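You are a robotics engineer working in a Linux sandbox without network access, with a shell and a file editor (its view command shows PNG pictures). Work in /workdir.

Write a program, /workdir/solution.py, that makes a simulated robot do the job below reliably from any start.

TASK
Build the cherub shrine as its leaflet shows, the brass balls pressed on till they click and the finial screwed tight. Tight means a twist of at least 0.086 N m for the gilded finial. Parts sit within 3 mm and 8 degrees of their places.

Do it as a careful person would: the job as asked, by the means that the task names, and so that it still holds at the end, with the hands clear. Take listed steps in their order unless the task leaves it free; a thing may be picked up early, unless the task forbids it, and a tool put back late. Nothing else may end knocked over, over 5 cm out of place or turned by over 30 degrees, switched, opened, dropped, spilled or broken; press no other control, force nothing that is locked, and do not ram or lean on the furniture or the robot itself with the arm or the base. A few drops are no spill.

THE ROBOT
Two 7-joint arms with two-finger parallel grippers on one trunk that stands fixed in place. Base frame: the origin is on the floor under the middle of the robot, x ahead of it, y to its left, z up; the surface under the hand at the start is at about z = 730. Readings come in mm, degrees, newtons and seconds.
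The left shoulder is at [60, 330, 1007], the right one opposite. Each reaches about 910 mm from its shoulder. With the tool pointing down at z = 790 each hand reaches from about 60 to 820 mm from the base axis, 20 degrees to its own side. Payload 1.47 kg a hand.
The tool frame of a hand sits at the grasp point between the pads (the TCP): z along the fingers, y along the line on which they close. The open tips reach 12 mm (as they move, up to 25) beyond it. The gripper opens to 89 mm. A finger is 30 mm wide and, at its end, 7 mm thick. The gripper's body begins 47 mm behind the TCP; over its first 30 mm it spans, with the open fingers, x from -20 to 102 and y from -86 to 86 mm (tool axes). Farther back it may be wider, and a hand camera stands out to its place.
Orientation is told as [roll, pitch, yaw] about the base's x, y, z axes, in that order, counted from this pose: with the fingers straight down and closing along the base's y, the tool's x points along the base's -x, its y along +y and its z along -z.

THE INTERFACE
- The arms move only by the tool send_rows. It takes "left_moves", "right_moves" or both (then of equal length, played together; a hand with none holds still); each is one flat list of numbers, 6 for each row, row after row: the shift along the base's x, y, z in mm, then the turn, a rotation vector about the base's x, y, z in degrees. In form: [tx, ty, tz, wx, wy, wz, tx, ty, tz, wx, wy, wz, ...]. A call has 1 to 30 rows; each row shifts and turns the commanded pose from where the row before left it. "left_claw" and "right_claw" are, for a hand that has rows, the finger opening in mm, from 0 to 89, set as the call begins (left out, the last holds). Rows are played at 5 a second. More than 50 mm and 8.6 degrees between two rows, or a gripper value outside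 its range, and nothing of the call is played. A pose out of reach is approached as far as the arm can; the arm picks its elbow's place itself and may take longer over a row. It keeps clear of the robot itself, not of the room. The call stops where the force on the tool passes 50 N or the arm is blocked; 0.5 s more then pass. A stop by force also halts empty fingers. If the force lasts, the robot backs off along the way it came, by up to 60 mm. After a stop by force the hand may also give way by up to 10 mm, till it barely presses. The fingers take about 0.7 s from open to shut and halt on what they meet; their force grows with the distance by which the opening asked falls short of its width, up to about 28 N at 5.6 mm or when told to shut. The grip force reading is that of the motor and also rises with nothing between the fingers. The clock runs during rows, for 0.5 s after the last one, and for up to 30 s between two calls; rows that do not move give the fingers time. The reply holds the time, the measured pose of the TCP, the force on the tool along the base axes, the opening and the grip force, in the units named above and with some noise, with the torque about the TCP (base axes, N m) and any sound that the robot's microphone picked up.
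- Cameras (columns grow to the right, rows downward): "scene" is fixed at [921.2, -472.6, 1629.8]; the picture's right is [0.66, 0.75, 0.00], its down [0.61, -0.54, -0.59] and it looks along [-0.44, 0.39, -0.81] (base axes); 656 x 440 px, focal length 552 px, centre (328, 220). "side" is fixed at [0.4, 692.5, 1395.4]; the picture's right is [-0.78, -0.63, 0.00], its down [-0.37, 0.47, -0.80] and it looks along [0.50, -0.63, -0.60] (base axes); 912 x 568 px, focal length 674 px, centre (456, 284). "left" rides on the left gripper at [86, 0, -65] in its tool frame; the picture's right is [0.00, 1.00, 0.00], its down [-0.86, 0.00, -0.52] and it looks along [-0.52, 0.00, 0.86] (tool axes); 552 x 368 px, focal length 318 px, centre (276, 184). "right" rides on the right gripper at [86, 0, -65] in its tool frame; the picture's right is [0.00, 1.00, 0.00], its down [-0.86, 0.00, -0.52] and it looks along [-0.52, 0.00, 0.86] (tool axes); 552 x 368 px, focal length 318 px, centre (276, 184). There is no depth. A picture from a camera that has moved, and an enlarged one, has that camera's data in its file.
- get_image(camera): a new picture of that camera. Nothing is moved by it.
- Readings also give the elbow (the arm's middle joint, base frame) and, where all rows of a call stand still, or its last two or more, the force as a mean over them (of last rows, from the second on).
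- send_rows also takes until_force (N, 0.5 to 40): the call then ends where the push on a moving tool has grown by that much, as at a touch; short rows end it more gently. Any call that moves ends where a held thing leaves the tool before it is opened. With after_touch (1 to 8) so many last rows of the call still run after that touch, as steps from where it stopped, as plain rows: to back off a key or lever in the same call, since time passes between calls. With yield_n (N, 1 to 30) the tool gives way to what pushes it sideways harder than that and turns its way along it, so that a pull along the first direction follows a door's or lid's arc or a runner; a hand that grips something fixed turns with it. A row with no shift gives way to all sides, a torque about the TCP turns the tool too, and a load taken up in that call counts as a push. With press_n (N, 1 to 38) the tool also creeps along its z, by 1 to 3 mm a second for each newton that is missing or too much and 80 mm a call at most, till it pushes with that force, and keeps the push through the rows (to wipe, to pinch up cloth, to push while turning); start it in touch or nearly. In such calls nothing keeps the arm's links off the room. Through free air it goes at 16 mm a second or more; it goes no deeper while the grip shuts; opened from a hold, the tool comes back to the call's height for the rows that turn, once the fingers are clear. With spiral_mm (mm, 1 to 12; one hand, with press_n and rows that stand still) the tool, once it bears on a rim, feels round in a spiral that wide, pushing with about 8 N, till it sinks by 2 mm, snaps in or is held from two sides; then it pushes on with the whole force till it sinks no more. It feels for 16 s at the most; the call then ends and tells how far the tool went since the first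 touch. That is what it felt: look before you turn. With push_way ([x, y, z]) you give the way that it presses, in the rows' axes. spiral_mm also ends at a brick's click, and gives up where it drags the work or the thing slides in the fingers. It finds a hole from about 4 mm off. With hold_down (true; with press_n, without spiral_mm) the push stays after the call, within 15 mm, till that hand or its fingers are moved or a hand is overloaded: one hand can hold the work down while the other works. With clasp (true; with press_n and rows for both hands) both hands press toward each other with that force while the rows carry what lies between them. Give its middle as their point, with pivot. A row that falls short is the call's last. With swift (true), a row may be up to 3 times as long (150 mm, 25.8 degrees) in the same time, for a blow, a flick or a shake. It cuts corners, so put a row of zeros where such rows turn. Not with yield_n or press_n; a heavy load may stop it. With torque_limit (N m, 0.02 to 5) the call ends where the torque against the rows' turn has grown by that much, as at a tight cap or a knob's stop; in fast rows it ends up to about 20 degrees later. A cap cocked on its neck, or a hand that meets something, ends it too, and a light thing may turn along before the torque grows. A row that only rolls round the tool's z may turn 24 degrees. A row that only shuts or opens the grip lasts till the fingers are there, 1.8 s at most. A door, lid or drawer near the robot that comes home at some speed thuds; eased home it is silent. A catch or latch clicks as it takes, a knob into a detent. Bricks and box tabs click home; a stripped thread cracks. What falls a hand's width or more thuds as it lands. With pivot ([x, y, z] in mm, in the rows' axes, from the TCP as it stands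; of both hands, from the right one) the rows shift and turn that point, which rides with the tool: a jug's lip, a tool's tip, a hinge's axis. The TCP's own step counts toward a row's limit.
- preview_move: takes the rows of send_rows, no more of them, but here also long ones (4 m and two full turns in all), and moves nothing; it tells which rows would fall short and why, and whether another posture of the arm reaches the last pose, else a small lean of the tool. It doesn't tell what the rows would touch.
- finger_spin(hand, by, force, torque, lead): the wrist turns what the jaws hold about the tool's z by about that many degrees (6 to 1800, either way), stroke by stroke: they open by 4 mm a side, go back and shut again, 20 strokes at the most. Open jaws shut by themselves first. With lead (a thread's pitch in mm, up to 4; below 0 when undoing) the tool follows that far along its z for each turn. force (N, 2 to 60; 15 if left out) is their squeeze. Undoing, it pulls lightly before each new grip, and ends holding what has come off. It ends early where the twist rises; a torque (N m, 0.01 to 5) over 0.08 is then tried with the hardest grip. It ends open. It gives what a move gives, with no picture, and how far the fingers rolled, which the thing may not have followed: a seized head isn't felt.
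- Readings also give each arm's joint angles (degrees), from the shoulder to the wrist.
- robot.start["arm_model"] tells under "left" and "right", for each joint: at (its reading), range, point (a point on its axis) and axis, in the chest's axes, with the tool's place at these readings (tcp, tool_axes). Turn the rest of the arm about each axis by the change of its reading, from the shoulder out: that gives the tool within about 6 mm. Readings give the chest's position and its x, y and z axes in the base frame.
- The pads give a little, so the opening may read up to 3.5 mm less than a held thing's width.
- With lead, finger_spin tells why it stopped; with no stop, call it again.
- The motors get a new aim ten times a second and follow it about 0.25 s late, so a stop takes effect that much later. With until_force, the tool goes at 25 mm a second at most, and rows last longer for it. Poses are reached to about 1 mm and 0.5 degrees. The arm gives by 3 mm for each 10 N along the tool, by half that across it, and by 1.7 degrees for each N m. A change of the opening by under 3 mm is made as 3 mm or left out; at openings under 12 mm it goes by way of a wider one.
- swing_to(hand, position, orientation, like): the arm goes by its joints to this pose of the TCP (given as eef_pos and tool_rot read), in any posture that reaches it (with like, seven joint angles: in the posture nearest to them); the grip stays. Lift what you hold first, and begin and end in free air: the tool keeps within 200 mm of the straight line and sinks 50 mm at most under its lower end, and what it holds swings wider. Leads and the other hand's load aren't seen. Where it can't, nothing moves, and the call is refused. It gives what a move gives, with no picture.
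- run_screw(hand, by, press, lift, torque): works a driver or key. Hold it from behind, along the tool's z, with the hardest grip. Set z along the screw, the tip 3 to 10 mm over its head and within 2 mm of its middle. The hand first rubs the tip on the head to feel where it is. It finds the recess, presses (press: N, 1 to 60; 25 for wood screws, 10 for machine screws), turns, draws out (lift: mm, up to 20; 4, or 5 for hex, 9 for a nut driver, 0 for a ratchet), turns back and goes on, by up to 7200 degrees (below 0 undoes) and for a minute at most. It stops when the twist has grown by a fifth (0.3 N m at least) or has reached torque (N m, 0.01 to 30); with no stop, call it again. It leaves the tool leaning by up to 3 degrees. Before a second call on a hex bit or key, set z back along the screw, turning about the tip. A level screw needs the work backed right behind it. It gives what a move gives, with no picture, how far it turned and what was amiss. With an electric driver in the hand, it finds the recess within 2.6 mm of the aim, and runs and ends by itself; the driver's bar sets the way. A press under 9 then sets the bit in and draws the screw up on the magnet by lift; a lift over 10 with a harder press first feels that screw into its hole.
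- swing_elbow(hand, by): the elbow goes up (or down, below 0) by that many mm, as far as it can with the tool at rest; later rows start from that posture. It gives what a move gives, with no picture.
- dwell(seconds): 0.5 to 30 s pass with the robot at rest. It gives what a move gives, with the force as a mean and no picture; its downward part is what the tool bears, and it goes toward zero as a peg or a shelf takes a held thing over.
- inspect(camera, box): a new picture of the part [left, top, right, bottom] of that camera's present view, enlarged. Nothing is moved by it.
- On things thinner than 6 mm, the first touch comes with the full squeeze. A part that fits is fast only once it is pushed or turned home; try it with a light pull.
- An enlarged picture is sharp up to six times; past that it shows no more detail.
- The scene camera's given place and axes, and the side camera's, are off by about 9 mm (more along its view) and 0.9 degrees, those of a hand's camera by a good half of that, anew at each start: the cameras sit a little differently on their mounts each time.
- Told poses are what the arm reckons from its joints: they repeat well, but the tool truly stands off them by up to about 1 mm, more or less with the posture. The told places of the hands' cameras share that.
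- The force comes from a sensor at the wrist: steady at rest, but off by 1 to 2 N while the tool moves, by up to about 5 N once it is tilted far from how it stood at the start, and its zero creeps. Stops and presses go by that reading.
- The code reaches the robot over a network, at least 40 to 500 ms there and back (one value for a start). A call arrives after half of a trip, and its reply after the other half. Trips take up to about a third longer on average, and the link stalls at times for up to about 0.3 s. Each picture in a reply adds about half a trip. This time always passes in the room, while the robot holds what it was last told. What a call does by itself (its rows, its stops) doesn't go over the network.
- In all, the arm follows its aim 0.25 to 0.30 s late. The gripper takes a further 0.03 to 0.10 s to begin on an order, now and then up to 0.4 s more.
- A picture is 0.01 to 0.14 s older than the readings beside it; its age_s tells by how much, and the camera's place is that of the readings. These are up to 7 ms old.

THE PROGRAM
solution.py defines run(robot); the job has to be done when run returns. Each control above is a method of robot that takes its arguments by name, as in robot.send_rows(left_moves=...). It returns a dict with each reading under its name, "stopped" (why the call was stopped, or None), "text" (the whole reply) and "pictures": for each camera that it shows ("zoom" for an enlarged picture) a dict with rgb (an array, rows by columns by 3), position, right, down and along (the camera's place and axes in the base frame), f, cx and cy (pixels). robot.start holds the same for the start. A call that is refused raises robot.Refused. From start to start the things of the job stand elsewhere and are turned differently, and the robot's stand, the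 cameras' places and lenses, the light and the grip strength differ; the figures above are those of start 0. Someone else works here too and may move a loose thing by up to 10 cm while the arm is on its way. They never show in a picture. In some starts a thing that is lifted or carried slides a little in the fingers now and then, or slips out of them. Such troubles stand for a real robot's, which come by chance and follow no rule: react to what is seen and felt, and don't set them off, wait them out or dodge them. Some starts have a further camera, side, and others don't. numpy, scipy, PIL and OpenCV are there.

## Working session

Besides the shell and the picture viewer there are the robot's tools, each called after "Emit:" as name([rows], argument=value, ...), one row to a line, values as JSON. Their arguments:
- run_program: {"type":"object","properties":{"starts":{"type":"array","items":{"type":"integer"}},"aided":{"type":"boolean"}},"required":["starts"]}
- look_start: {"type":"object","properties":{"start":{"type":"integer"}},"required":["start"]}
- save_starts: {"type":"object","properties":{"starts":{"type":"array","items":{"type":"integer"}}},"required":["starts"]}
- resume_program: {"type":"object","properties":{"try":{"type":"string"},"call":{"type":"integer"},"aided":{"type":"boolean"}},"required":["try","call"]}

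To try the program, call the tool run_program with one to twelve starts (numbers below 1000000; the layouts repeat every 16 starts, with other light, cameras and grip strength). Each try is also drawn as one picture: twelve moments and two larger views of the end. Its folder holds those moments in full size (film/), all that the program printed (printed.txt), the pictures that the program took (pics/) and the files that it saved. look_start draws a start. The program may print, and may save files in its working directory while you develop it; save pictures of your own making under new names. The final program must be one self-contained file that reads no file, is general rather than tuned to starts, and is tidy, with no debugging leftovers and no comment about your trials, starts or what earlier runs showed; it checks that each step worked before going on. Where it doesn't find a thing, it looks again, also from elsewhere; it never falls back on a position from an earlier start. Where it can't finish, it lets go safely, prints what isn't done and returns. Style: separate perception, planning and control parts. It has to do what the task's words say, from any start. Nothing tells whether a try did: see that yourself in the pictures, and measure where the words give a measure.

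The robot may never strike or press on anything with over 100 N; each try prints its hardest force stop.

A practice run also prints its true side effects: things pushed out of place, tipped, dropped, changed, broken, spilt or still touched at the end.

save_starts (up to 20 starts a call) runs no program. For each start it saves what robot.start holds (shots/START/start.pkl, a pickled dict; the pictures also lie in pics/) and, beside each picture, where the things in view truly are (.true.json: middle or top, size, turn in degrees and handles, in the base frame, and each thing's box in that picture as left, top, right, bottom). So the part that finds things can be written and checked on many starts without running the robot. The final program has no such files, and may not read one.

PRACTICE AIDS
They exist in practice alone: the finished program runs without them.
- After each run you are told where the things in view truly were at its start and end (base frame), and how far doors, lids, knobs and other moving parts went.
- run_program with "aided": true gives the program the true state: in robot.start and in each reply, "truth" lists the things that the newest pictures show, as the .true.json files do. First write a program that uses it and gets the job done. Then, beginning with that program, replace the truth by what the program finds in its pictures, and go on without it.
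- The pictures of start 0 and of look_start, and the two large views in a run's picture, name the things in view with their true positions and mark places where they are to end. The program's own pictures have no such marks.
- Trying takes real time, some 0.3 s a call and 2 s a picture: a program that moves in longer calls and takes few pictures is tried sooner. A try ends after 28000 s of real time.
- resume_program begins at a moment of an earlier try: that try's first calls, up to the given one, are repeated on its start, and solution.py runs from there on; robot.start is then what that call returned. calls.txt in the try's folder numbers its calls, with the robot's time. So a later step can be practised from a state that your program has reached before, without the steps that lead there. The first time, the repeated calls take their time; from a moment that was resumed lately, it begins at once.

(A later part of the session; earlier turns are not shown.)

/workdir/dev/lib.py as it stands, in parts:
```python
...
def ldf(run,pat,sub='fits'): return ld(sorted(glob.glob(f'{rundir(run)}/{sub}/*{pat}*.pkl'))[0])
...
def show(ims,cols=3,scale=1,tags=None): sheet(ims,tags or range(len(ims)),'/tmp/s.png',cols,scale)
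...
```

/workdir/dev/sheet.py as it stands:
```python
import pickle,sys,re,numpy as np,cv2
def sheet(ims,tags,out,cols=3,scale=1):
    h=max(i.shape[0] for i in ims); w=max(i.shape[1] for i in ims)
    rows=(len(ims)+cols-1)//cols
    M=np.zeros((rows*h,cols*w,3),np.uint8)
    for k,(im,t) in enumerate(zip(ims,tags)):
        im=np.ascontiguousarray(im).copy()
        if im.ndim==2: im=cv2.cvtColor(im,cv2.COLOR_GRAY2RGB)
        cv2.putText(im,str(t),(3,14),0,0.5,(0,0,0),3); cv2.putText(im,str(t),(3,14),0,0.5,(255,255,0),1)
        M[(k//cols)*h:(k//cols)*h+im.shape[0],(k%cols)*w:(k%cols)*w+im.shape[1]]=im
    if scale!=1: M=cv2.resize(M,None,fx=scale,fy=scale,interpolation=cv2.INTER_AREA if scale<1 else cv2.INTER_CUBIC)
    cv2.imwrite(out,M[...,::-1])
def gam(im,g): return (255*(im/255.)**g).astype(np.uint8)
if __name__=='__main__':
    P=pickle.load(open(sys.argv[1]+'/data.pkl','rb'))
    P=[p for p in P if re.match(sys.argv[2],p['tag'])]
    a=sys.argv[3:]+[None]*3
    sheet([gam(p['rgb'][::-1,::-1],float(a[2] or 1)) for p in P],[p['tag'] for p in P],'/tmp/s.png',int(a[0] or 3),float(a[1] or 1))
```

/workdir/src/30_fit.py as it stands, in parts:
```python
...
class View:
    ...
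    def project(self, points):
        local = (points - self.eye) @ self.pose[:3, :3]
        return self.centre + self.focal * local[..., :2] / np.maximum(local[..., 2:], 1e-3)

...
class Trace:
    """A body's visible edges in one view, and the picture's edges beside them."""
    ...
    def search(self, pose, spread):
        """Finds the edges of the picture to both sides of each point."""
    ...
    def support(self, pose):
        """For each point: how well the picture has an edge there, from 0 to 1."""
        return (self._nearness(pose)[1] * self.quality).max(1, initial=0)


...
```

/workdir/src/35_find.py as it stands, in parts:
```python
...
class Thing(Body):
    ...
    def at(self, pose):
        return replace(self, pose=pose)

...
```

View /tmp/s.png

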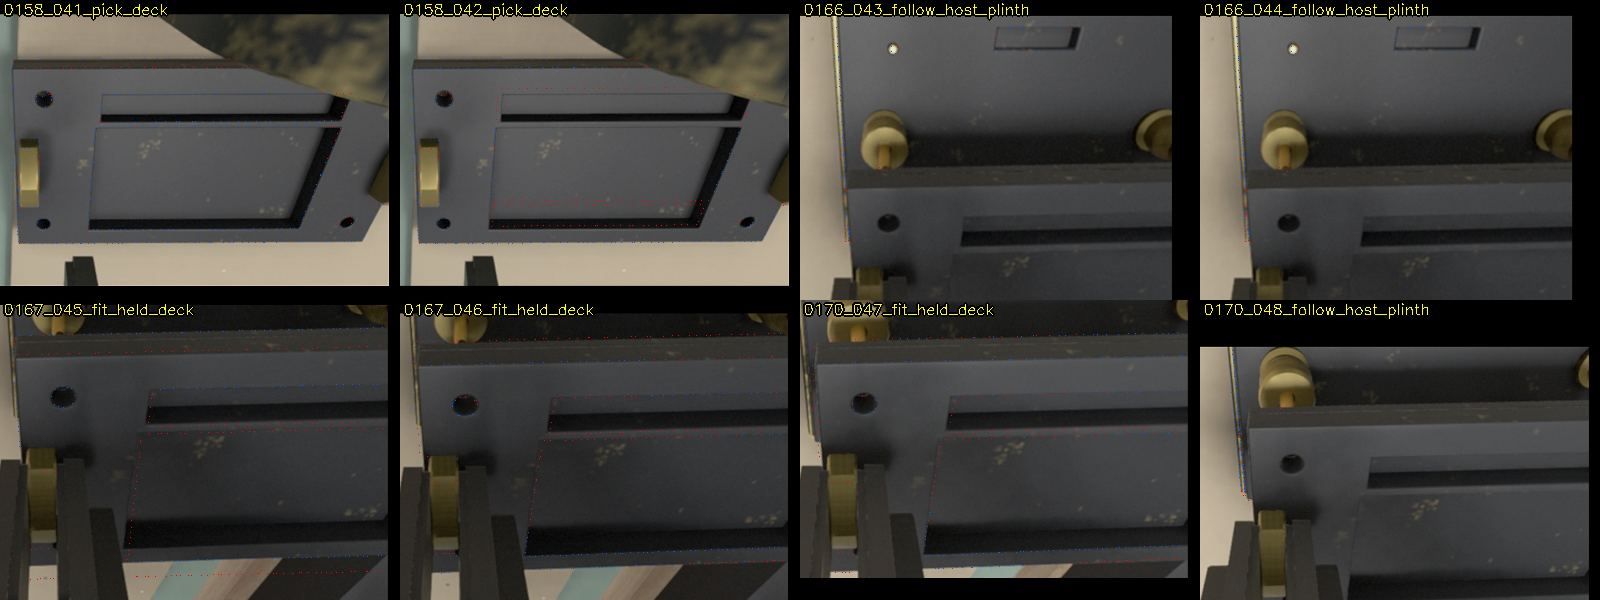

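```bash
cd /workdir/dev; cat > /tmp/x.py <<'E'
from lib import *
ims=[]
for R,n in (('010_start1','_083_'),('010_start8','_083_'),('010_start1','_013_'),('010_start1','_113_')):
    b,V,_,reach,H,k,r=ldf(R,n); b=b.at(r.pose); v=V[0]
    im=cv2.resize(gam(v.rgb,.6),None,fx=1.5,fy=1.5,interpolation=cv2.INTER_CUBIC)
    t=Trace(b,v,H,500); t.search(b.pose,.25)
    for u,q in zip(np.round((v.project(t.origins)+.5)*1.5-.5).astype(int),t.support(b.pose)): im[u[1],u[0]]=(0,90,255) if q>.4 else (255,0,0)
    ims.append(im)
show(ims,2)
E
python3 - < /tmp/x.py
```

```text
(no output)
```

View /tmp/s.png

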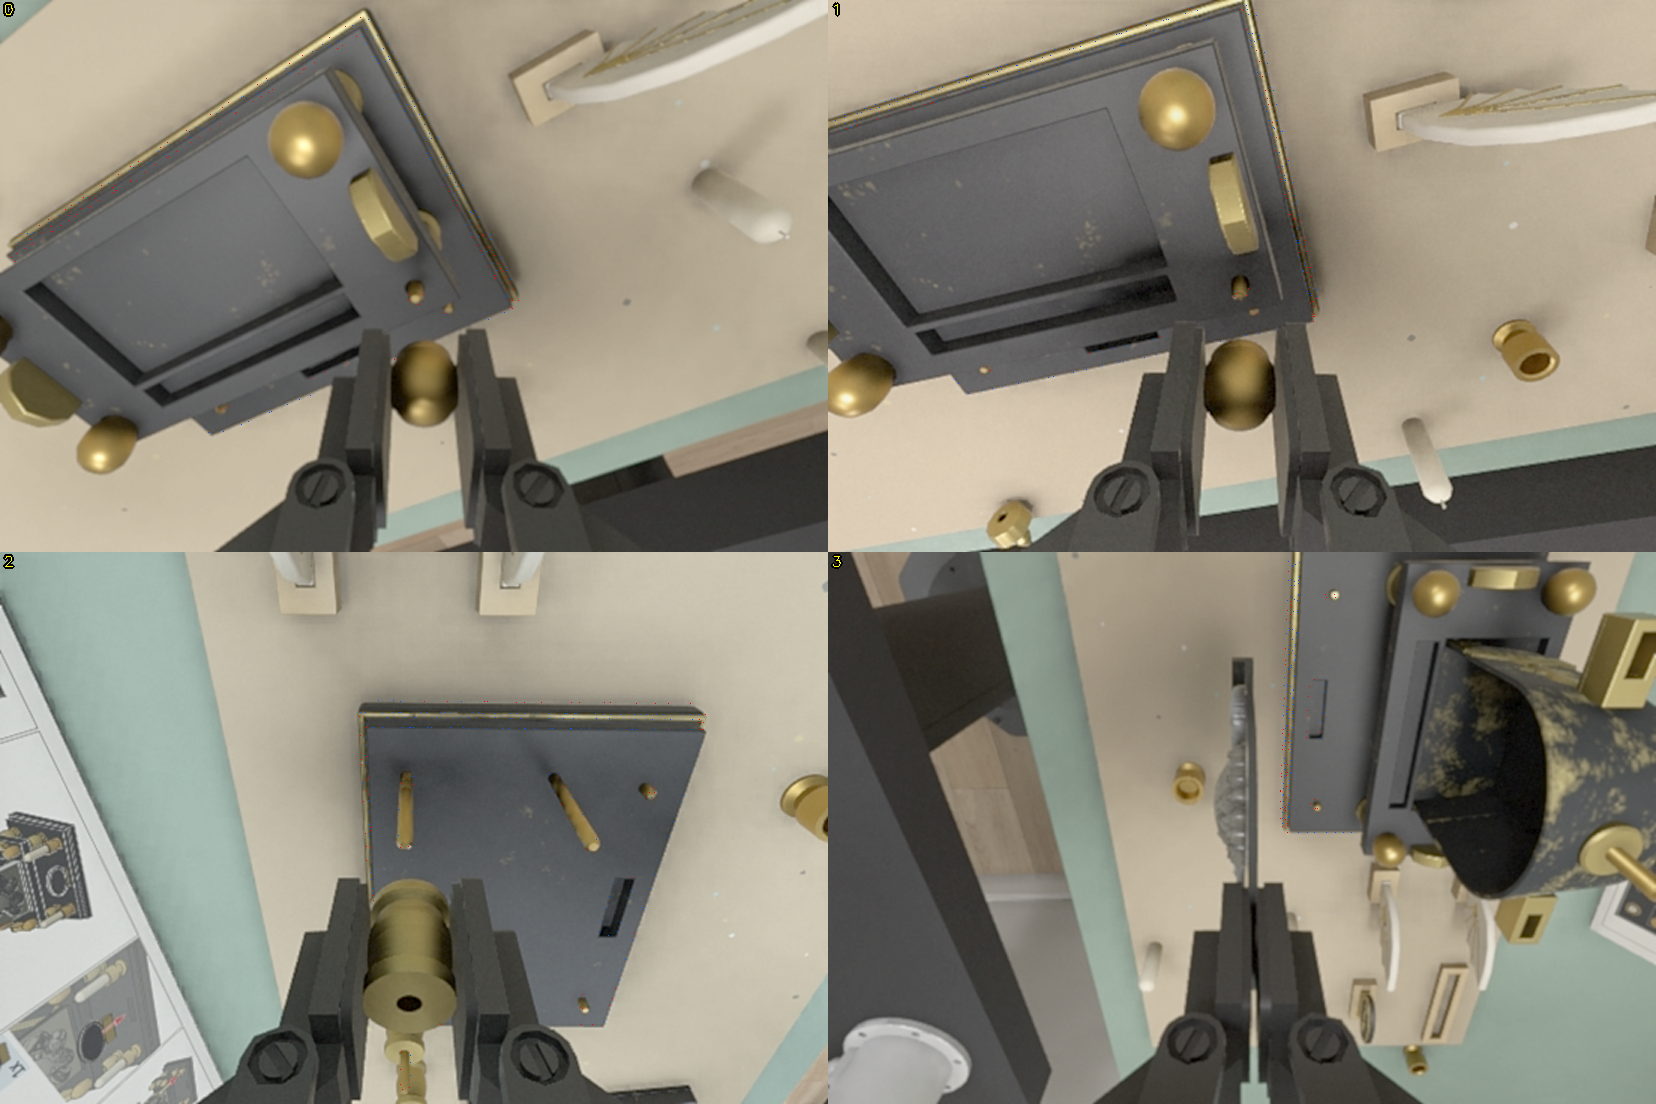

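```bash
cd /workdir; ls; wc -l src/*.py; ls runs
```

```text
dev
pics
runs
shots
solution.py
src
start0
   14 src/00_head.py
  266 src/10_geometry.py
  207 src/20_kit.py
  172 src/30_fit.py
  223 src/35_find.py
  142 src/40_scene.py
  136 src/50_arm.py
  203 src/55_grasp.py
   88 src/58_route.py
  157 src/70_hand.py
  134 src/75_look.py
  210 src/80_job.py
 1952 total
002_start0
003_start0
004_start0
005_start0
005_start1
005_start10
005_start11
005_start2
005_start3
005_start4
005_start5
006_start16
006_start19
006_start20
006_start24
007_start17
007_start18
007_start21
007_start22
007_start23
007_start25
007_start26
007_start27
007_start28
007_start29
007_start30
007_start31
008_start1
008_start14
008_start8
009_start1
010_start0
010_start1
010_start14
010_start8
```

```bash
cd /workdir; cat src/80_job.py
```

```text
# ---------------------------------------------------------------------------
# Control: taking and seating the parts, and the job as a whole
# ---------------------------------------------------------------------------

HOVER = 3.0
TIGHTENING = 0.115
HARDEST_PRESS = 42.0
MOST_SETBACKS = 10


class Builder(Workplace):
    """Carries out the leaflet's steps."""

    def pick(self, hand, move):
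        thing, scene, name = move.thing, self.scene, move.thing.kind.name
        self.go(hand, hand.beside(move.pick, back=STANDOFF))
        hand.set_gap(move.grasp.opening)
        view, hiders = hand.close_up(thing.corners), scene.hiders([thing])
        seen, result = recognise([thing], [view], hiders, 2)
        if seen.support < 0.3:
            raise Setback(f"the {name} isn't where it was", thing)
        other, rival = recognise([seen.reversed()], [view], hiders, 2)
        if rival.support > result.support + 0.08 and thing.kind in (BALL, CUP, CANDLE, DECK):
            scene.loose[scene.loose.index(thing)] = other
            raise Setback(f"the {name} lies the other way round")
        tool = min(equivalents(seen) @ move.grasp.tool, key=lambda tool: length(turn_between(tool, move.pick)))
        hand.slide(hand.beside(tool, back=50))
        hand.slide(hand.beside(tool, back=30), tool @ shift(z=-10), tool, pace=4, until_force=6)
        if length(hand.way_to(tool)[:3]) > 3:
            raise Setback(f"the fingers met something above the {name}", thing)
        hand.set_gap(0)
        if not max(move.grasp.width - 4, 1) < hand.gap < move.grasp.width + 2.5:
            raise Setback(f"the fingers missed the {name}", thing)
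        off = (inverse(hand.tool) @ tool)[:3, 3] * (1, 0, 1)
        hand.held, hand.grasp = seen.at(shift(*off) @ inverse(move.grasp.tool)), move.grasp
        scene.loose.remove(thing)
        self.lift(hand, scene.sunk(seen))

    def lift(self, hand, sunk):
        tool = hand.tool
        hand.slide(shift(z=sunk + 3) @ tool, hand.beside(tool, up=sunk + LIFT), pace=7)

    def check_hold(self, hand):
        """Measures how the part sits between the fingers."""
        view = hand.close_up(hand.part.corners).from_tool(hand.mount, fingers(hand.gap))
        steady, slid = (fit_held(hand.held, view, hand.gap, reach) for reach in (1, 5))
        best = slid if slid.support > steady.support + 0.02 else steady
        if best.support > 0.25:
            hand.held = hand.held.at(best.pose)

    def set_down(self, hand, move):
        self.go(hand, hand.beside(move.place, up=STAND_DEPTH + LIFT))
        self.check_hold(hand)
        tool = tool_for(hand.held, move.goal.at(move.place @ inverse(move.grasp.tool)), move.place)
        hand.slide(shift(z=6) @ tool)
        hand.lower(9, 2.5)
        self.scene.loose.append(move.goal)
        hand.let_go()

    def vantage(self, hand, above, step):
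        """A pose that shows the shrine well, and the foot of a dark part against the bright board."""
        scene, rated = self.scene, []
        hosts = [scene.shrine[number] for number in {0, step.host} if not STEPS[number].kind.round]
        for tool in vantages(hand.arm, above, load_balls(hand.gap, hand.held), self.obstacles(hand)):
            view = hand.view_at(tool, hand.lens)
            merit = min(firmness(host, view, scene.hiders([host]), above[:3, 3]) / 15 for host in hosts)
            if step.kind in (PANEL, MEDALLION):
                foot = transform(tool, hand.held.foot)
                backdrop = view.on_level(view.project(foot[length(foot - view.eye).argsort()[:2]]), LEVELS[1] + 20)
                merit = min(merit, 0.5 + scene.shrine[0].distance(backdrop).min() / 20)
            if merit >= 1:
                return tool
            rated.append((merit, tool))
        return max(rated, key=lambda pair: pair[0])[1]

    def aim(self, hand, step, near):
        """Measures the part and its seat, and brings the one close above the other."""
        scene, kind = self.scene, step.kind
        self.go(hand, self.vantage(hand, hand.beside(near, up=kind.engagement + LIFT), step))
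        views = [hand.view()]
        if not scene.follow_host(0, views, (1, 4)):
            raise Setback("the shrine isn't where it was", scene.shrine[0])
        self.check_hold(hand)
        if step.host:
            views.append(hand.close_up(scene.seat(step).foot + kind.engagement * UP, 40))
            scene.follow_host(step.host, views, (1, 3))
        home = tool_for(hand.held, scene.seat(step), near)
        if length(hand.way_to(hand.beside(home, up=kind.engagement + LIFT))[:3]) > 20:
            self.travel(hand, hand.beside(home, up=kind.engagement + LIFT))
        hand.slide(shift(z=kind.engagement + 9) @ home, pace=8)
        hand.settle()
        close = hand.close_up(np.r_[hand.part.foot, scene.seat(step).foot + kind.engagement * UP], 30)
        close.doubt = 0
        hand.held = hand.held.at(fit_held(hand.held, close.from_tool(hand.mount, fingers(hand.gap)), hand.gap, 0.3).pose)
        scene.follow_host(step.host, [*views, close], (0.6,))

    def insert(self, hand, step, near):
        """Lowers the part into its seat, trying a little to the side whenever it lands on the rim."""
        kind = step.kind
        home = tool_for(hand.held, self.scene.seat(step), near)
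        eye, foot = (hand.tool @ hand.mount)[:3, 3], hand.part.foot
        sight = foot[length(foot - eye).argmin()] - eye
        correction = np.zeros(2)
        for attempt in range(2 if kind in LARGE else 9):
            aside = 0.4 * np.sqrt(max(attempt - 1, 0)) * np.exp(2.4j * (attempt + self.setbacks))
            hand.align(shift(*correction + (aside.real, aside.imag), kind.engagement + HOVER) @ home)
            hand.lower(1.5 - hand.way_to(home)[2], 7 if kind.round else 3)
            height = -hand.way_to(home)[2]
            print("  peck", kind.name, attempt, hand.way_to(home).round(2))
            if height < {BALL: 4.5, FINIAL: 11}.get(kind, 2.5):
                return
            # The camera can't tell distances well, so a miss in height is a miss along its line of sight.
            correction = np.clip(height - kind.engagement, -1, 4) * sight[:2] / sight[2]
            hand.slide(shift(z=max(kind.engagement - height, 0) + HOVER) @ hand.tool, pace=3)
        raise Setback(f"the {kind.name} doesn't go into its seat")

    def press_on(self, hand, free_force):
        """Presses a ball harder and harder till it clicks."""
        for _ in range(10):
            push = (hand.reading("force") - free_force)[2]
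            if hand.link.heard or push > HARDEST_PRESS - 2:
                break
            hand.play([[0, 0, -min(3, (HARDEST_PRESS - push) * COMPLIANCE[2]) / 2, 0, 0, 0]] * 2)
        print("  pressed", hand.link.heard, push)

    def screw_on(self, hand):
        hand.held = None
        for _ in range(4):
            reply = hand.link.call("finger_spin", hand=hand.side, by=1440, torque=TIGHTENING, lead=1)
            print("  spun", reply["text"].replace("\n", " | "))
            if reply["stopped"]:
                break

    def check_seat(self, hand, step):
        """Looks at a part that has been let go in its seat and adds it to the shrine."""
        scene, seat = self.scene, self.scene.seat(step)
        views = [hand.close_up(seat.corners)]
        result = fit(seat, views, [1, 1, 0, 0, 0, 1], 1.5, scene.hiders())
        fit(seat, views, [1, 1, 2, 2, 2, 1], 2.5, scene.hiders())
        scene.shrine.append(seat.at(result.pose) if result.support > 0.4 else seat)

    def seat(self, hand, step, near):
        self.aim(hand, step, near)
        free_force = hand.reading("force")
        hand.link.heard.clear()
        self.insert(hand, step, near)
        if step.kind is BALL:
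            self.press_on(hand, free_force)
        hand.ease(free_force)
        if step.kind is FINIAL:
            self.screw_on(hand)
        hand.let_go()
        self.check_seat(hand, step)

    def do(self, step):
        """Brings a step's part into its seat, or one move nearer to it."""
        scene = self.scene
        holders = [hand for hand in self.hands.values() if hand.held]
        parts = [hand.part for hand in holders] or [thing for thing in scene.loose if thing.kind is step.kind]
        if not parts:
            return self.hunt(step.kind)
        planner = Planner(scene, list(self.hands), scene.seat(step))
        for hand in holders:
            planner.holding(hand.arm, parts[0], hand.grasp)
        move = planner.first_move(parts)
        if np.isinf(move.cost):
            raise Setback(f"there is no way to bring the {step.kind.name} to its seat", None if holders else parts[0])
        hand = self.hands[move.arm]
        if not holders:
            self.pick(hand, move)
        if move.goal is planner.seat:
            return self.seat(hand, step, move.place)
        return self.set_down(hand, move)

    def get_clear(self):
        """Takes a hand that is in among the things back into free air."""
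        for hand in self.hands.values():
            balls = carried_balls(hand.tool[None], load_balls(hand.gap, hand.held))
            if clearance(balls, self.scene.bodies(), MARGIN)[0] < 12:
                if hand.held:
                    self.lift(hand, 0)
                else:
                    hand.set_gap(min(hand.gap + 8, WIDEST))
                    hand.back_off()

    def build(self):
        setback, self.setbacks = None, 0
        while (done := len(self.scene.shrine)) < len(STEPS):
            try:
                if setback:
                    self.get_clear()
                if setback and setback.lost:
                    self.find_again(setback.lost)
                setback = None
                self.do(STEPS[done])
            except Setback as trouble:
                print(f"Step {done}: {trouble}.")
                setback, self.setbacks = trouble, self.setbacks + 1
                if self.setbacks > MOST_SETBACKS:
                    raise
            if len(self.scene.shrine) > done:
                self.setbacks = 0
        for hand in self.hands.values():
            self.park(hand)


def run(robot):
    builder = Builder(robot)
    builder.get_ready()
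    builder.build()
```

```bash
cd /workdir; cat src/70_hand.py src/75_look.py src/58_route.py
```

```text
# ---------------------------------------------------------------------------
# Control: one hand's moves, grip and camera
# ---------------------------------------------------------------------------

COMPLIANCE = np.array([0.15, 0.15, 0.28])


class Setback(Exception):
    """Something didn't go as planned. `lost` is a thing that has to be found again."""

    def __init__(self, message, lost=None):
        super().__init__(message)
        self.lost = lost


class Link:
    """The robot's controls, its newest readings and the sounds that it has heard."""

    def __init__(self, robot):
        self.robot, self.readings, self.heard = robot, dict(robot.start), []

    def call(self, control, **arguments):
        try:
            reply = getattr(self.robot, control)(**arguments)
        except self.robot.Refused as refusal:
            raise Setback(f"{control} was refused: {refusal}") from refusal
        self.readings.update(reply)
        if reply.get("heard"):
            self.heard.append(str(reply["heard"]))
        return reply


class Hand:
    """A gripper with its camera. `held` is the part in it, in the tool's frame, and `grasp` how it is held."""

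    def __init__(self, link, side):
        self.link, self.side, self.arm = link, side, Arm(side, link.readings)
        self.lens = link.readings["pictures"][side]
        self.mount, self.cast, self.held, self.grasp = CAMERA, (0, 0), None, None

    def reading(self, name):
        return np.array(self.link.readings[f"{self.side}_{name}"], float)

    @property
    def tool(self):
        roll, pitch, yaw = self.reading("tool_rot")
        return shift(*self.reading("eef_pos")) @ turn(z=yaw) @ turn(y=pitch) @ turn(x=roll) @ DOWN

    @property
    def gap(self):
        return float(self.reading("finger_gap"))

    @property
    def part(self):
        """The part in the hand, where it is now."""
        return self.held.at(self.tool @ self.held.pose)

    def _move(self, control, **arguments):
        reply = self.link.call(control, **arguments)
        if self.held and ("left the tool" in (reply["stopped"] or "") or self.gap < 0.4 * self.grasp.width):
            part, self.held = self.part, None
            raise Setback(f"the {part.kind.name} slipped out of the fingers", part)
        return reply

    def play(self, rows, claw=None, **options):
        options[f"{self.side}_moves"] = np.ravel(rows).round(3).tolist()
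        if claw is not None:
            options[f"{self.side}_claw"] = float(claw)
        return self._move("send_rows", **options)

    def set_gap(self, opening):
        if abs(opening - self.gap) > 2:
            self.play(np.zeros((2, 6)), opening)

    def way_to(self, goal):
        return np.r_[(goal - self.tool)[:3, 3], turn_between(self.tool, goal)]

    def slide(self, *goals, pace=15.0, **options):
        """Goes straight from pose to pose, by about `pace` mm a row."""
        poses = [self.tool, *goals]
        ways = [np.r_[(end - start)[:3, 3], turn_between(start, end)] for start, end in zip(poses, poses[1:])]
        counts = np.array([max(length(way[:3]) / pace, length(way[3:]) / 5) for way in ways])
        counts = (counts * min(1, (30 - len(ways)) / (counts.sum() + 1e-9))).astype(int) + 1
        return self.play(np.repeat(ways / counts[:, None], counts, 0), **options)

    def align(self, tool):
        """Goes to a pose again and again till the held part's foot is within its play of it."""
        foot = self.held.foot
        for _ in range(7):
            self.slide(tool, pace=6)
            if length((transform(tool, foot) - transform(self.tool, foot))[:, :2]).max() < self.held.kind.play:
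                break

    def lower(self, depth, force):
        """Goes straight down, slowly where it begins and ends, and stops at a touch."""
        count = int(min(depth, 12 + (depth - 12) / 3)) + 1
        from_end = np.minimum(np.arange(count), np.arange(count)[::-1])
        sizes = np.clip(from_end - 4, 1, 4)
        return self.play(np.outer(sizes / sizes.sum(), (0, 0, -depth, 0, 0, 0)), until_force=force)

    def ease(self, free_force):
        """Gives way till the hand bears no more than it did in free air."""
        for _ in range(2):
            push = self.reading("force") - free_force
            if length(push) > 4:
                self.play([[*push * COMPLIANCE, 0, 0, 0]])

    def let_go(self):
        self.held = None
        self.set_gap(self.grasp.opening)
        self.back_off()

    def beside(self, tool, back=0.0, up=0.0):
        """A pose behind or above another, as far as the arm reaches."""
        pose = shift(z=up) @ tool @ shift(z=-back)
        return self.arm.within_reach(pose[None])[0]

    def back_off(self):
        tool = self.tool
        self.slide(tool @ shift(z=-10), self.beside(tool, back=30), self.beside(tool, back=STANDOFF))

    def swing(self, goal):
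        angles = Rotation.from_matrix((goal @ DOWN)[:3, :3]).as_euler("xyz", degrees=True)
        reply = self._move("swing_to", hand=self.side, position=goal[:3, 3].tolist(), orientation=angles.tolist(),
                           like=self.arm.postures(goal[None])[0][0].tolist())
        if length(self.way_to(goal)) > 8:
            raise Setback(f"the {self.side} arm fell short: {reply['stopped']}")

    def settle(self):
        self._move("dwell", seconds=0.5)

    def picture(self, box=None):
        if box is None:
            return self.link.call("get_image", camera=self.side)["pictures"][self.side]
        return self.link.call("inspect", camera=self.side, box=[float(edge) for edge in box])["pictures"]["zoom"]

    def view(self, box=None):
        picture, tool = self.picture(box), self.tool
        axes = np.column_stack([picture[axis] for axis in ("right", "down", "along")])
        tool[:3, :3] = Rotation.from_matrix(axes @ CAMERA[:3, :3].T).as_matrix()
        return self.view_at(tool, picture)

    def view_at(self, tool, picture):
        hiders = fingers(self.gap, tool) + ([self.held.at(tool @ self.held.pose)] if self.held else [])
        return View(picture, tool @ self.mount, hiders, cast=self.cast)

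    def close_up(self, points, margin=25):
        return self.view(self.box_around(points, margin))

    def box_around(self, points, margin):
        """The part of the camera's view, shaped like the whole, that shows points with a margin in pixels."""
        pixels = View(self.lens, self.tool @ self.mount).project(points)
        whole = np.array(self.lens["rgb"].shape[1::-1])
        low, high = np.clip([pixels.min(0) - margin, pixels.max(0) + margin], 0, whole)
        size = whole * np.clip(((high - low) / whole).max(), 1 / 5, 1)
        corner = np.clip((low + high - size) / 2, 0, whole - size)
        return np.r_[corner, corner + size]
# ---------------------------------------------------------------------------
# Control: getting about and looking for things
# ---------------------------------------------------------------------------

QUARTERS = [(left, top, left + 288, top + 192) for top in (0, 176) for left in (0, 264)]
ROUND_THE_BOARD = [(-110, 120), (-110, 360), (130, 360), (110, 120),
                   (110, -120), (110, -330), (-110, -330), (-110, -120)]
ROUND_THE_TABLE = [(0, -240), (-100, -480), (130, -480), (200, -220), (0, 0), (-150, 0),
                   (200, 0), (200, 240), (0, 240), (0, 420)]


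class Workplace:
    """The two hands and what they know of the scene. One hand works at a time while the other rests."""

    def __init__(self, robot):
        link = Link(robot)
        self.hands = {hand.arm: hand for hand in (Hand(link, "left"), Hand(link, "right"))}
        self.scene = None

    def obstacles(self, hand):
        return self.scene.bodies() + robot_bodies(hand.arm, self.hands)

    def travel(self, hand, goal):
        load = load_balls(hand.gap, hand.held)
        poses = route(hand.arm, hand.reading("joint angles"), goal, load, self.obstacles(hand))
        if poses is None:
            raise Setback(f"the {hand.side} arm has no clear way")
        for pose in poses:
            hand.swing(pose)

    def park(self, hand):
        if length(hand.way_to(hand.arm.rest)) > 10:
            self.travel(hand, hand.arm.rest)

    def go(self, hand, goal):
        for other in self.hands.values():
            if other is not hand:
                self.park(other)
        if length(hand.way_to(goal)) > 2:
            self.travel(hand, goal)
            hand.settle()

    def get_ready(self):
        """Calibrates the cameras on the fingers and finds the bench."""
        ahead, down = [], []
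        for hand in self.hands.values():
            hand.swing(shift(400, 170 * hand.arm.outward, 1180) @ DOWN @ turn(y=-40))
        for hand in self.hands.values():
            shots = []
            for gap, box in ((60, (96, 128, 456, 368)), (25, (141, 188, 411, 368))):
                hand.set_gap(gap)
                shots.append((hand.view(box), hand.gap))
            hand.mount = camera_mount(shots)
            ahead.append(hand.view())
        for x, y, z in ((330, 170, 1180), (380, 260, 1230), (300, 120, 1250)):
            for hand in self.hands.values():
                hand.slide(shift(x, y * hand.arm.outward, z) @ DOWN, claw=15)
                hand.settle()
                down.append(hand.view())
                hand.cast = down[-1].cast = colour_cast(down[-1])
            self.scene = find_bench(down, ahead)
            if self.scene:
                return
        raise Setback("the board and the leaflet aren't in sight")

    def look_at(self, point, distance, earlier=(), boxes=(None,)):
        options = {hand: viewpoint(arm, hand.reading("joint angles"), point, distance, hand_balls(WIDEST),
                                   self.obstacles(hand), earlier) for arm, hand in self.hands.items() if not hand.held}
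        hand = min(options, key=lambda hand: options[hand][0] + 3 * (length(hand.way_to(hand.arm.rest)) < 10))
        cost, tool = options[hand]
        if np.isinf(cost):
            return []
        self.go(hand, tool)
        return [hand.view(box) for box in boxes]

    def look_round(self, point, distance, count=3):
        """Views of a point from different sides."""
        views = []
        for _ in range(count):
            views += self.look_at(point, distance, [view.eye for view in views])
        return views

    def survey(self, stations):
        views = []
        for station in stations:
            views += self.look_at(transform(self.scene.board.pose, (*station, 0)), 400, boxes=QUARTERS)
        for view in views:
            view.doubt = 0.6
        self.scene.take_stock(views, self.scene.board.middle, 800)

    def search(self, thing, radius):
        """Forgets a thing and looks closely at what lies round its place."""
        if thing in self.scene.loose:
            self.scene.loose.remove(thing)
        centre = np.r_[thing.middle[:2], LEVELS[1] + 0.5 * thing.shape.radius]
        self.scene.take_stock(self.look_round(centre, 170 + 0.8 * radius + 1.5 * thing.shape.radius), centre, radius)

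    def surplus(self):
        return self.scene.surplus([hand.held for hand in self.hands.values() if hand.held])

    def review(self):
        """While parts are missing, looks closely at what may have been mistaken or passed over."""
        visited = []
        while -self.surplus() and len(visited) < 7:
            surplus = self.surplus()
            colours = {kind.colour for kind in -surplus}
            large = any(kind in LARGE for kind in -surplus)
            suspects = sorted((thing for thing in self.scene.loose if surplus[thing.kind] > 0),
                              key=lambda thing: thing.support)
            suspects[2:2] = [doubt for doubt in self.scene.doubts
                             if doubt.kind.colour in colours or large and doubt.kind in LARGE][:3]
            suspects = [thing for thing in suspects if all(length(thing.middle - place) > 25 for place in visited)]
            if not suspects:
                break
            visited.append(suspects[0].middle)
            self.search(suspects[0], 50)

    def find_again(self, thing):
        """Finds a thing that has been moved or dropped."""
        if thing.kind is not PLINTH:
            self.search(thing, 170)
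            self.review()
        elif not any(self.scene.find_shrine(self.look_round(thing.middle, distance)) for distance in (400, 480)):
            raise Setback("the shrine is nowhere to be seen", thing)

    def hunt(self, kind):
        """Goes over the table till a part of a kind is known."""
        for stations in (ROUND_THE_BOARD, ROUND_THE_TABLE):
            self.survey(stations)
            self.review()
            if not -self.surplus():
                break
        if not any(thing.kind is kind for thing in (*self.scene.loose, *self.scene.shrine[:1])):
            raise Setback(f"no {kind.name} is to be seen")
# ---------------------------------------------------------------------------
# Planning: ways through free air, and places to look from
# ---------------------------------------------------------------------------

MARGIN = 25.0


def load_balls(gap, held):
    """Balls that cover the hand and the part in it, in the tool's frame."""
    if held is None:
        return hand_balls(round(gap))
    axes = [np.linspace(low, high, int((high - low) / 30) + 2) for low, high in zip(held.shape.low, held.shape.high)]
    points = transform(held.pose, np.stack(np.meshgrid(*axes), -1).reshape(-1, 3))
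    return np.r_[hand_balls(round(gap)), np.c_[points, np.ones(len(points))]]


def room_at(arm, postures, load, bodies):
    balls = np.concatenate([carried_balls(arm.tools(postures), load), arm.balls(postures)], 1)
    return clearance(balls, bodies, MARGIN)


def swing_is_clear(arm, start, end, load, bodies, margin):
    """Whether the joints can go straight from one posture to another; near its ends the way may be tight."""
    postures = np.linspace(start, end, int(abs(end - start) @ (5, 5, 3, 4, 2, 2, 1) / 6) + 3)
    places, room = arm.tools(postures)[:, :3, 3], room_at(arm, postures, load, bodies)
    needed = np.min([room[index] + 0.2 * length(places - places[index]) for index in (0, -1)], axis=0)
    bulge = length(places - np.linspace(places[0], places[-1], len(places))).max()
    sag = places[[0, -1], 2].min() - places[:, 2].min()
    return bulge < 170 and sag < 35 and (room > 0.85 * np.minimum(needed, margin) - 1).all()


def route(arm, start, goal, load, bodies, margin=MARGIN):
    """The poses through which an arm can swing from a posture to a goal, or None."""
    here = arm.tools(start[None])[0]
    halfway = arm.tools((start + arm.postures(goal[None])[0]) / 2)[0]
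    poses = [here, goal]
    for pose, up, inward in itertools.product((here, goal, halfway), (0, 40, 90, 160, 250), (-90, 0, 70, 160)):
        poses.append(shift(*up * UP + inward * unit((arm.shoulder - pose[:3, 3]) * (1, 1, 0))) @ pose)
    poses += [pose @ shift(z=-back) for pose in (here, goal) for back in (60, 130)]
    poses = np.array(poses + [arm.rest])
    postures, spare = arm.postures(poses)
    postures[0] = start
    usable = (spare > 3) & (room_at(arm, postures, load, bodies) >= margin) | (np.arange(len(poses)) < 2)
    poses, postures = poses[usable], postures[usable]
    places = poses[:, :3, 3]
    times = 1.3 + abs(postures[:, None] - postures).max(-1) / 55 + length(places[:, None] - places) / 200
    checked = set()
    while True:
        totals, next_of = csgraph.dijkstra(times, indices=1, return_predecessors=True)
        if np.isinf(totals[0]):
            return route(arm, start, goal, load, bodies, 0.45 * margin) if margin > 10 else None
        stops = [0]
        while stops[-1] != 1:
            stops.append(next_of[stops[-1]])
        for leg in zip(stops, stops[1:]):
            if leg not in checked and not swing_is_clear(arm, *postures[list(leg)], load, bodies, margin):
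                times[leg] = times[leg[::-1]] = np.inf
                break
            checked.add(leg)
        else:
            return poses[stops[1:]]


def viewpoint(arm, start, point, distance, load, bodies, earlier=()):
    """The cost and the tool's pose of the best look down at a point, from elsewhere than the earlier eyes."""
    slants = [(0, 0)] + list(itertools.product((15, 30, 45), range(0, 360, 45)))
    cameras = np.array([shift(*point) @ turn(z=bearing) @ turn(y=slant) @ turn(z=roll - bearing) @ DOWN @ shift(z=-distance)
                        for slant, bearing in slants for roll in range(0, 360, 30)])
    tools, eyes = cameras @ inverse(CAMERA), cameras[:, :3, 3]
    postures, spare = arm.postures(tools)
    costs = strain(spare) + 0.2 * angle_between(eyes - point, UP) + abs(postures - start).max(1) / 55
    for eye in earlier:
        costs += 0.6 * np.maximum(30 - angle_between(eyes - point, eye - point), 0)
    sights = np.linspace(point + 40 * unit(eyes - point), eyes, 12, axis=1)
    costs += 15 - clearance(np.dstack([sights, np.zeros(sights.shape[:2])]), bodies, 15)
    costs[room_at(arm, postures, load, bodies) < MARGIN] = np.inf
    return costs.min(), tools[costs.argmin()]


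def vantages(arm, above, load, bodies):
    """Poses beside the one above a seat, in free air, the nearest first."""
    ahead = turn(z=yaw_of(above))
    offsets = sorted(itertools.product(range(-135, 136, 45), range(-135, 136, 45), (0, 40, 100)), key=length)
    tools = np.array([shift(*transform(ahead, offset)) @ above for offset in offsets])
    postures, spare = arm.postures(tools)
    usable = (spare > 3) & (abs(postures - postures[0]).max(1) < 60) & (room_at(arm, postures, load, bodies) > 15)
    usable[0] = True
    return tools[usable]
```

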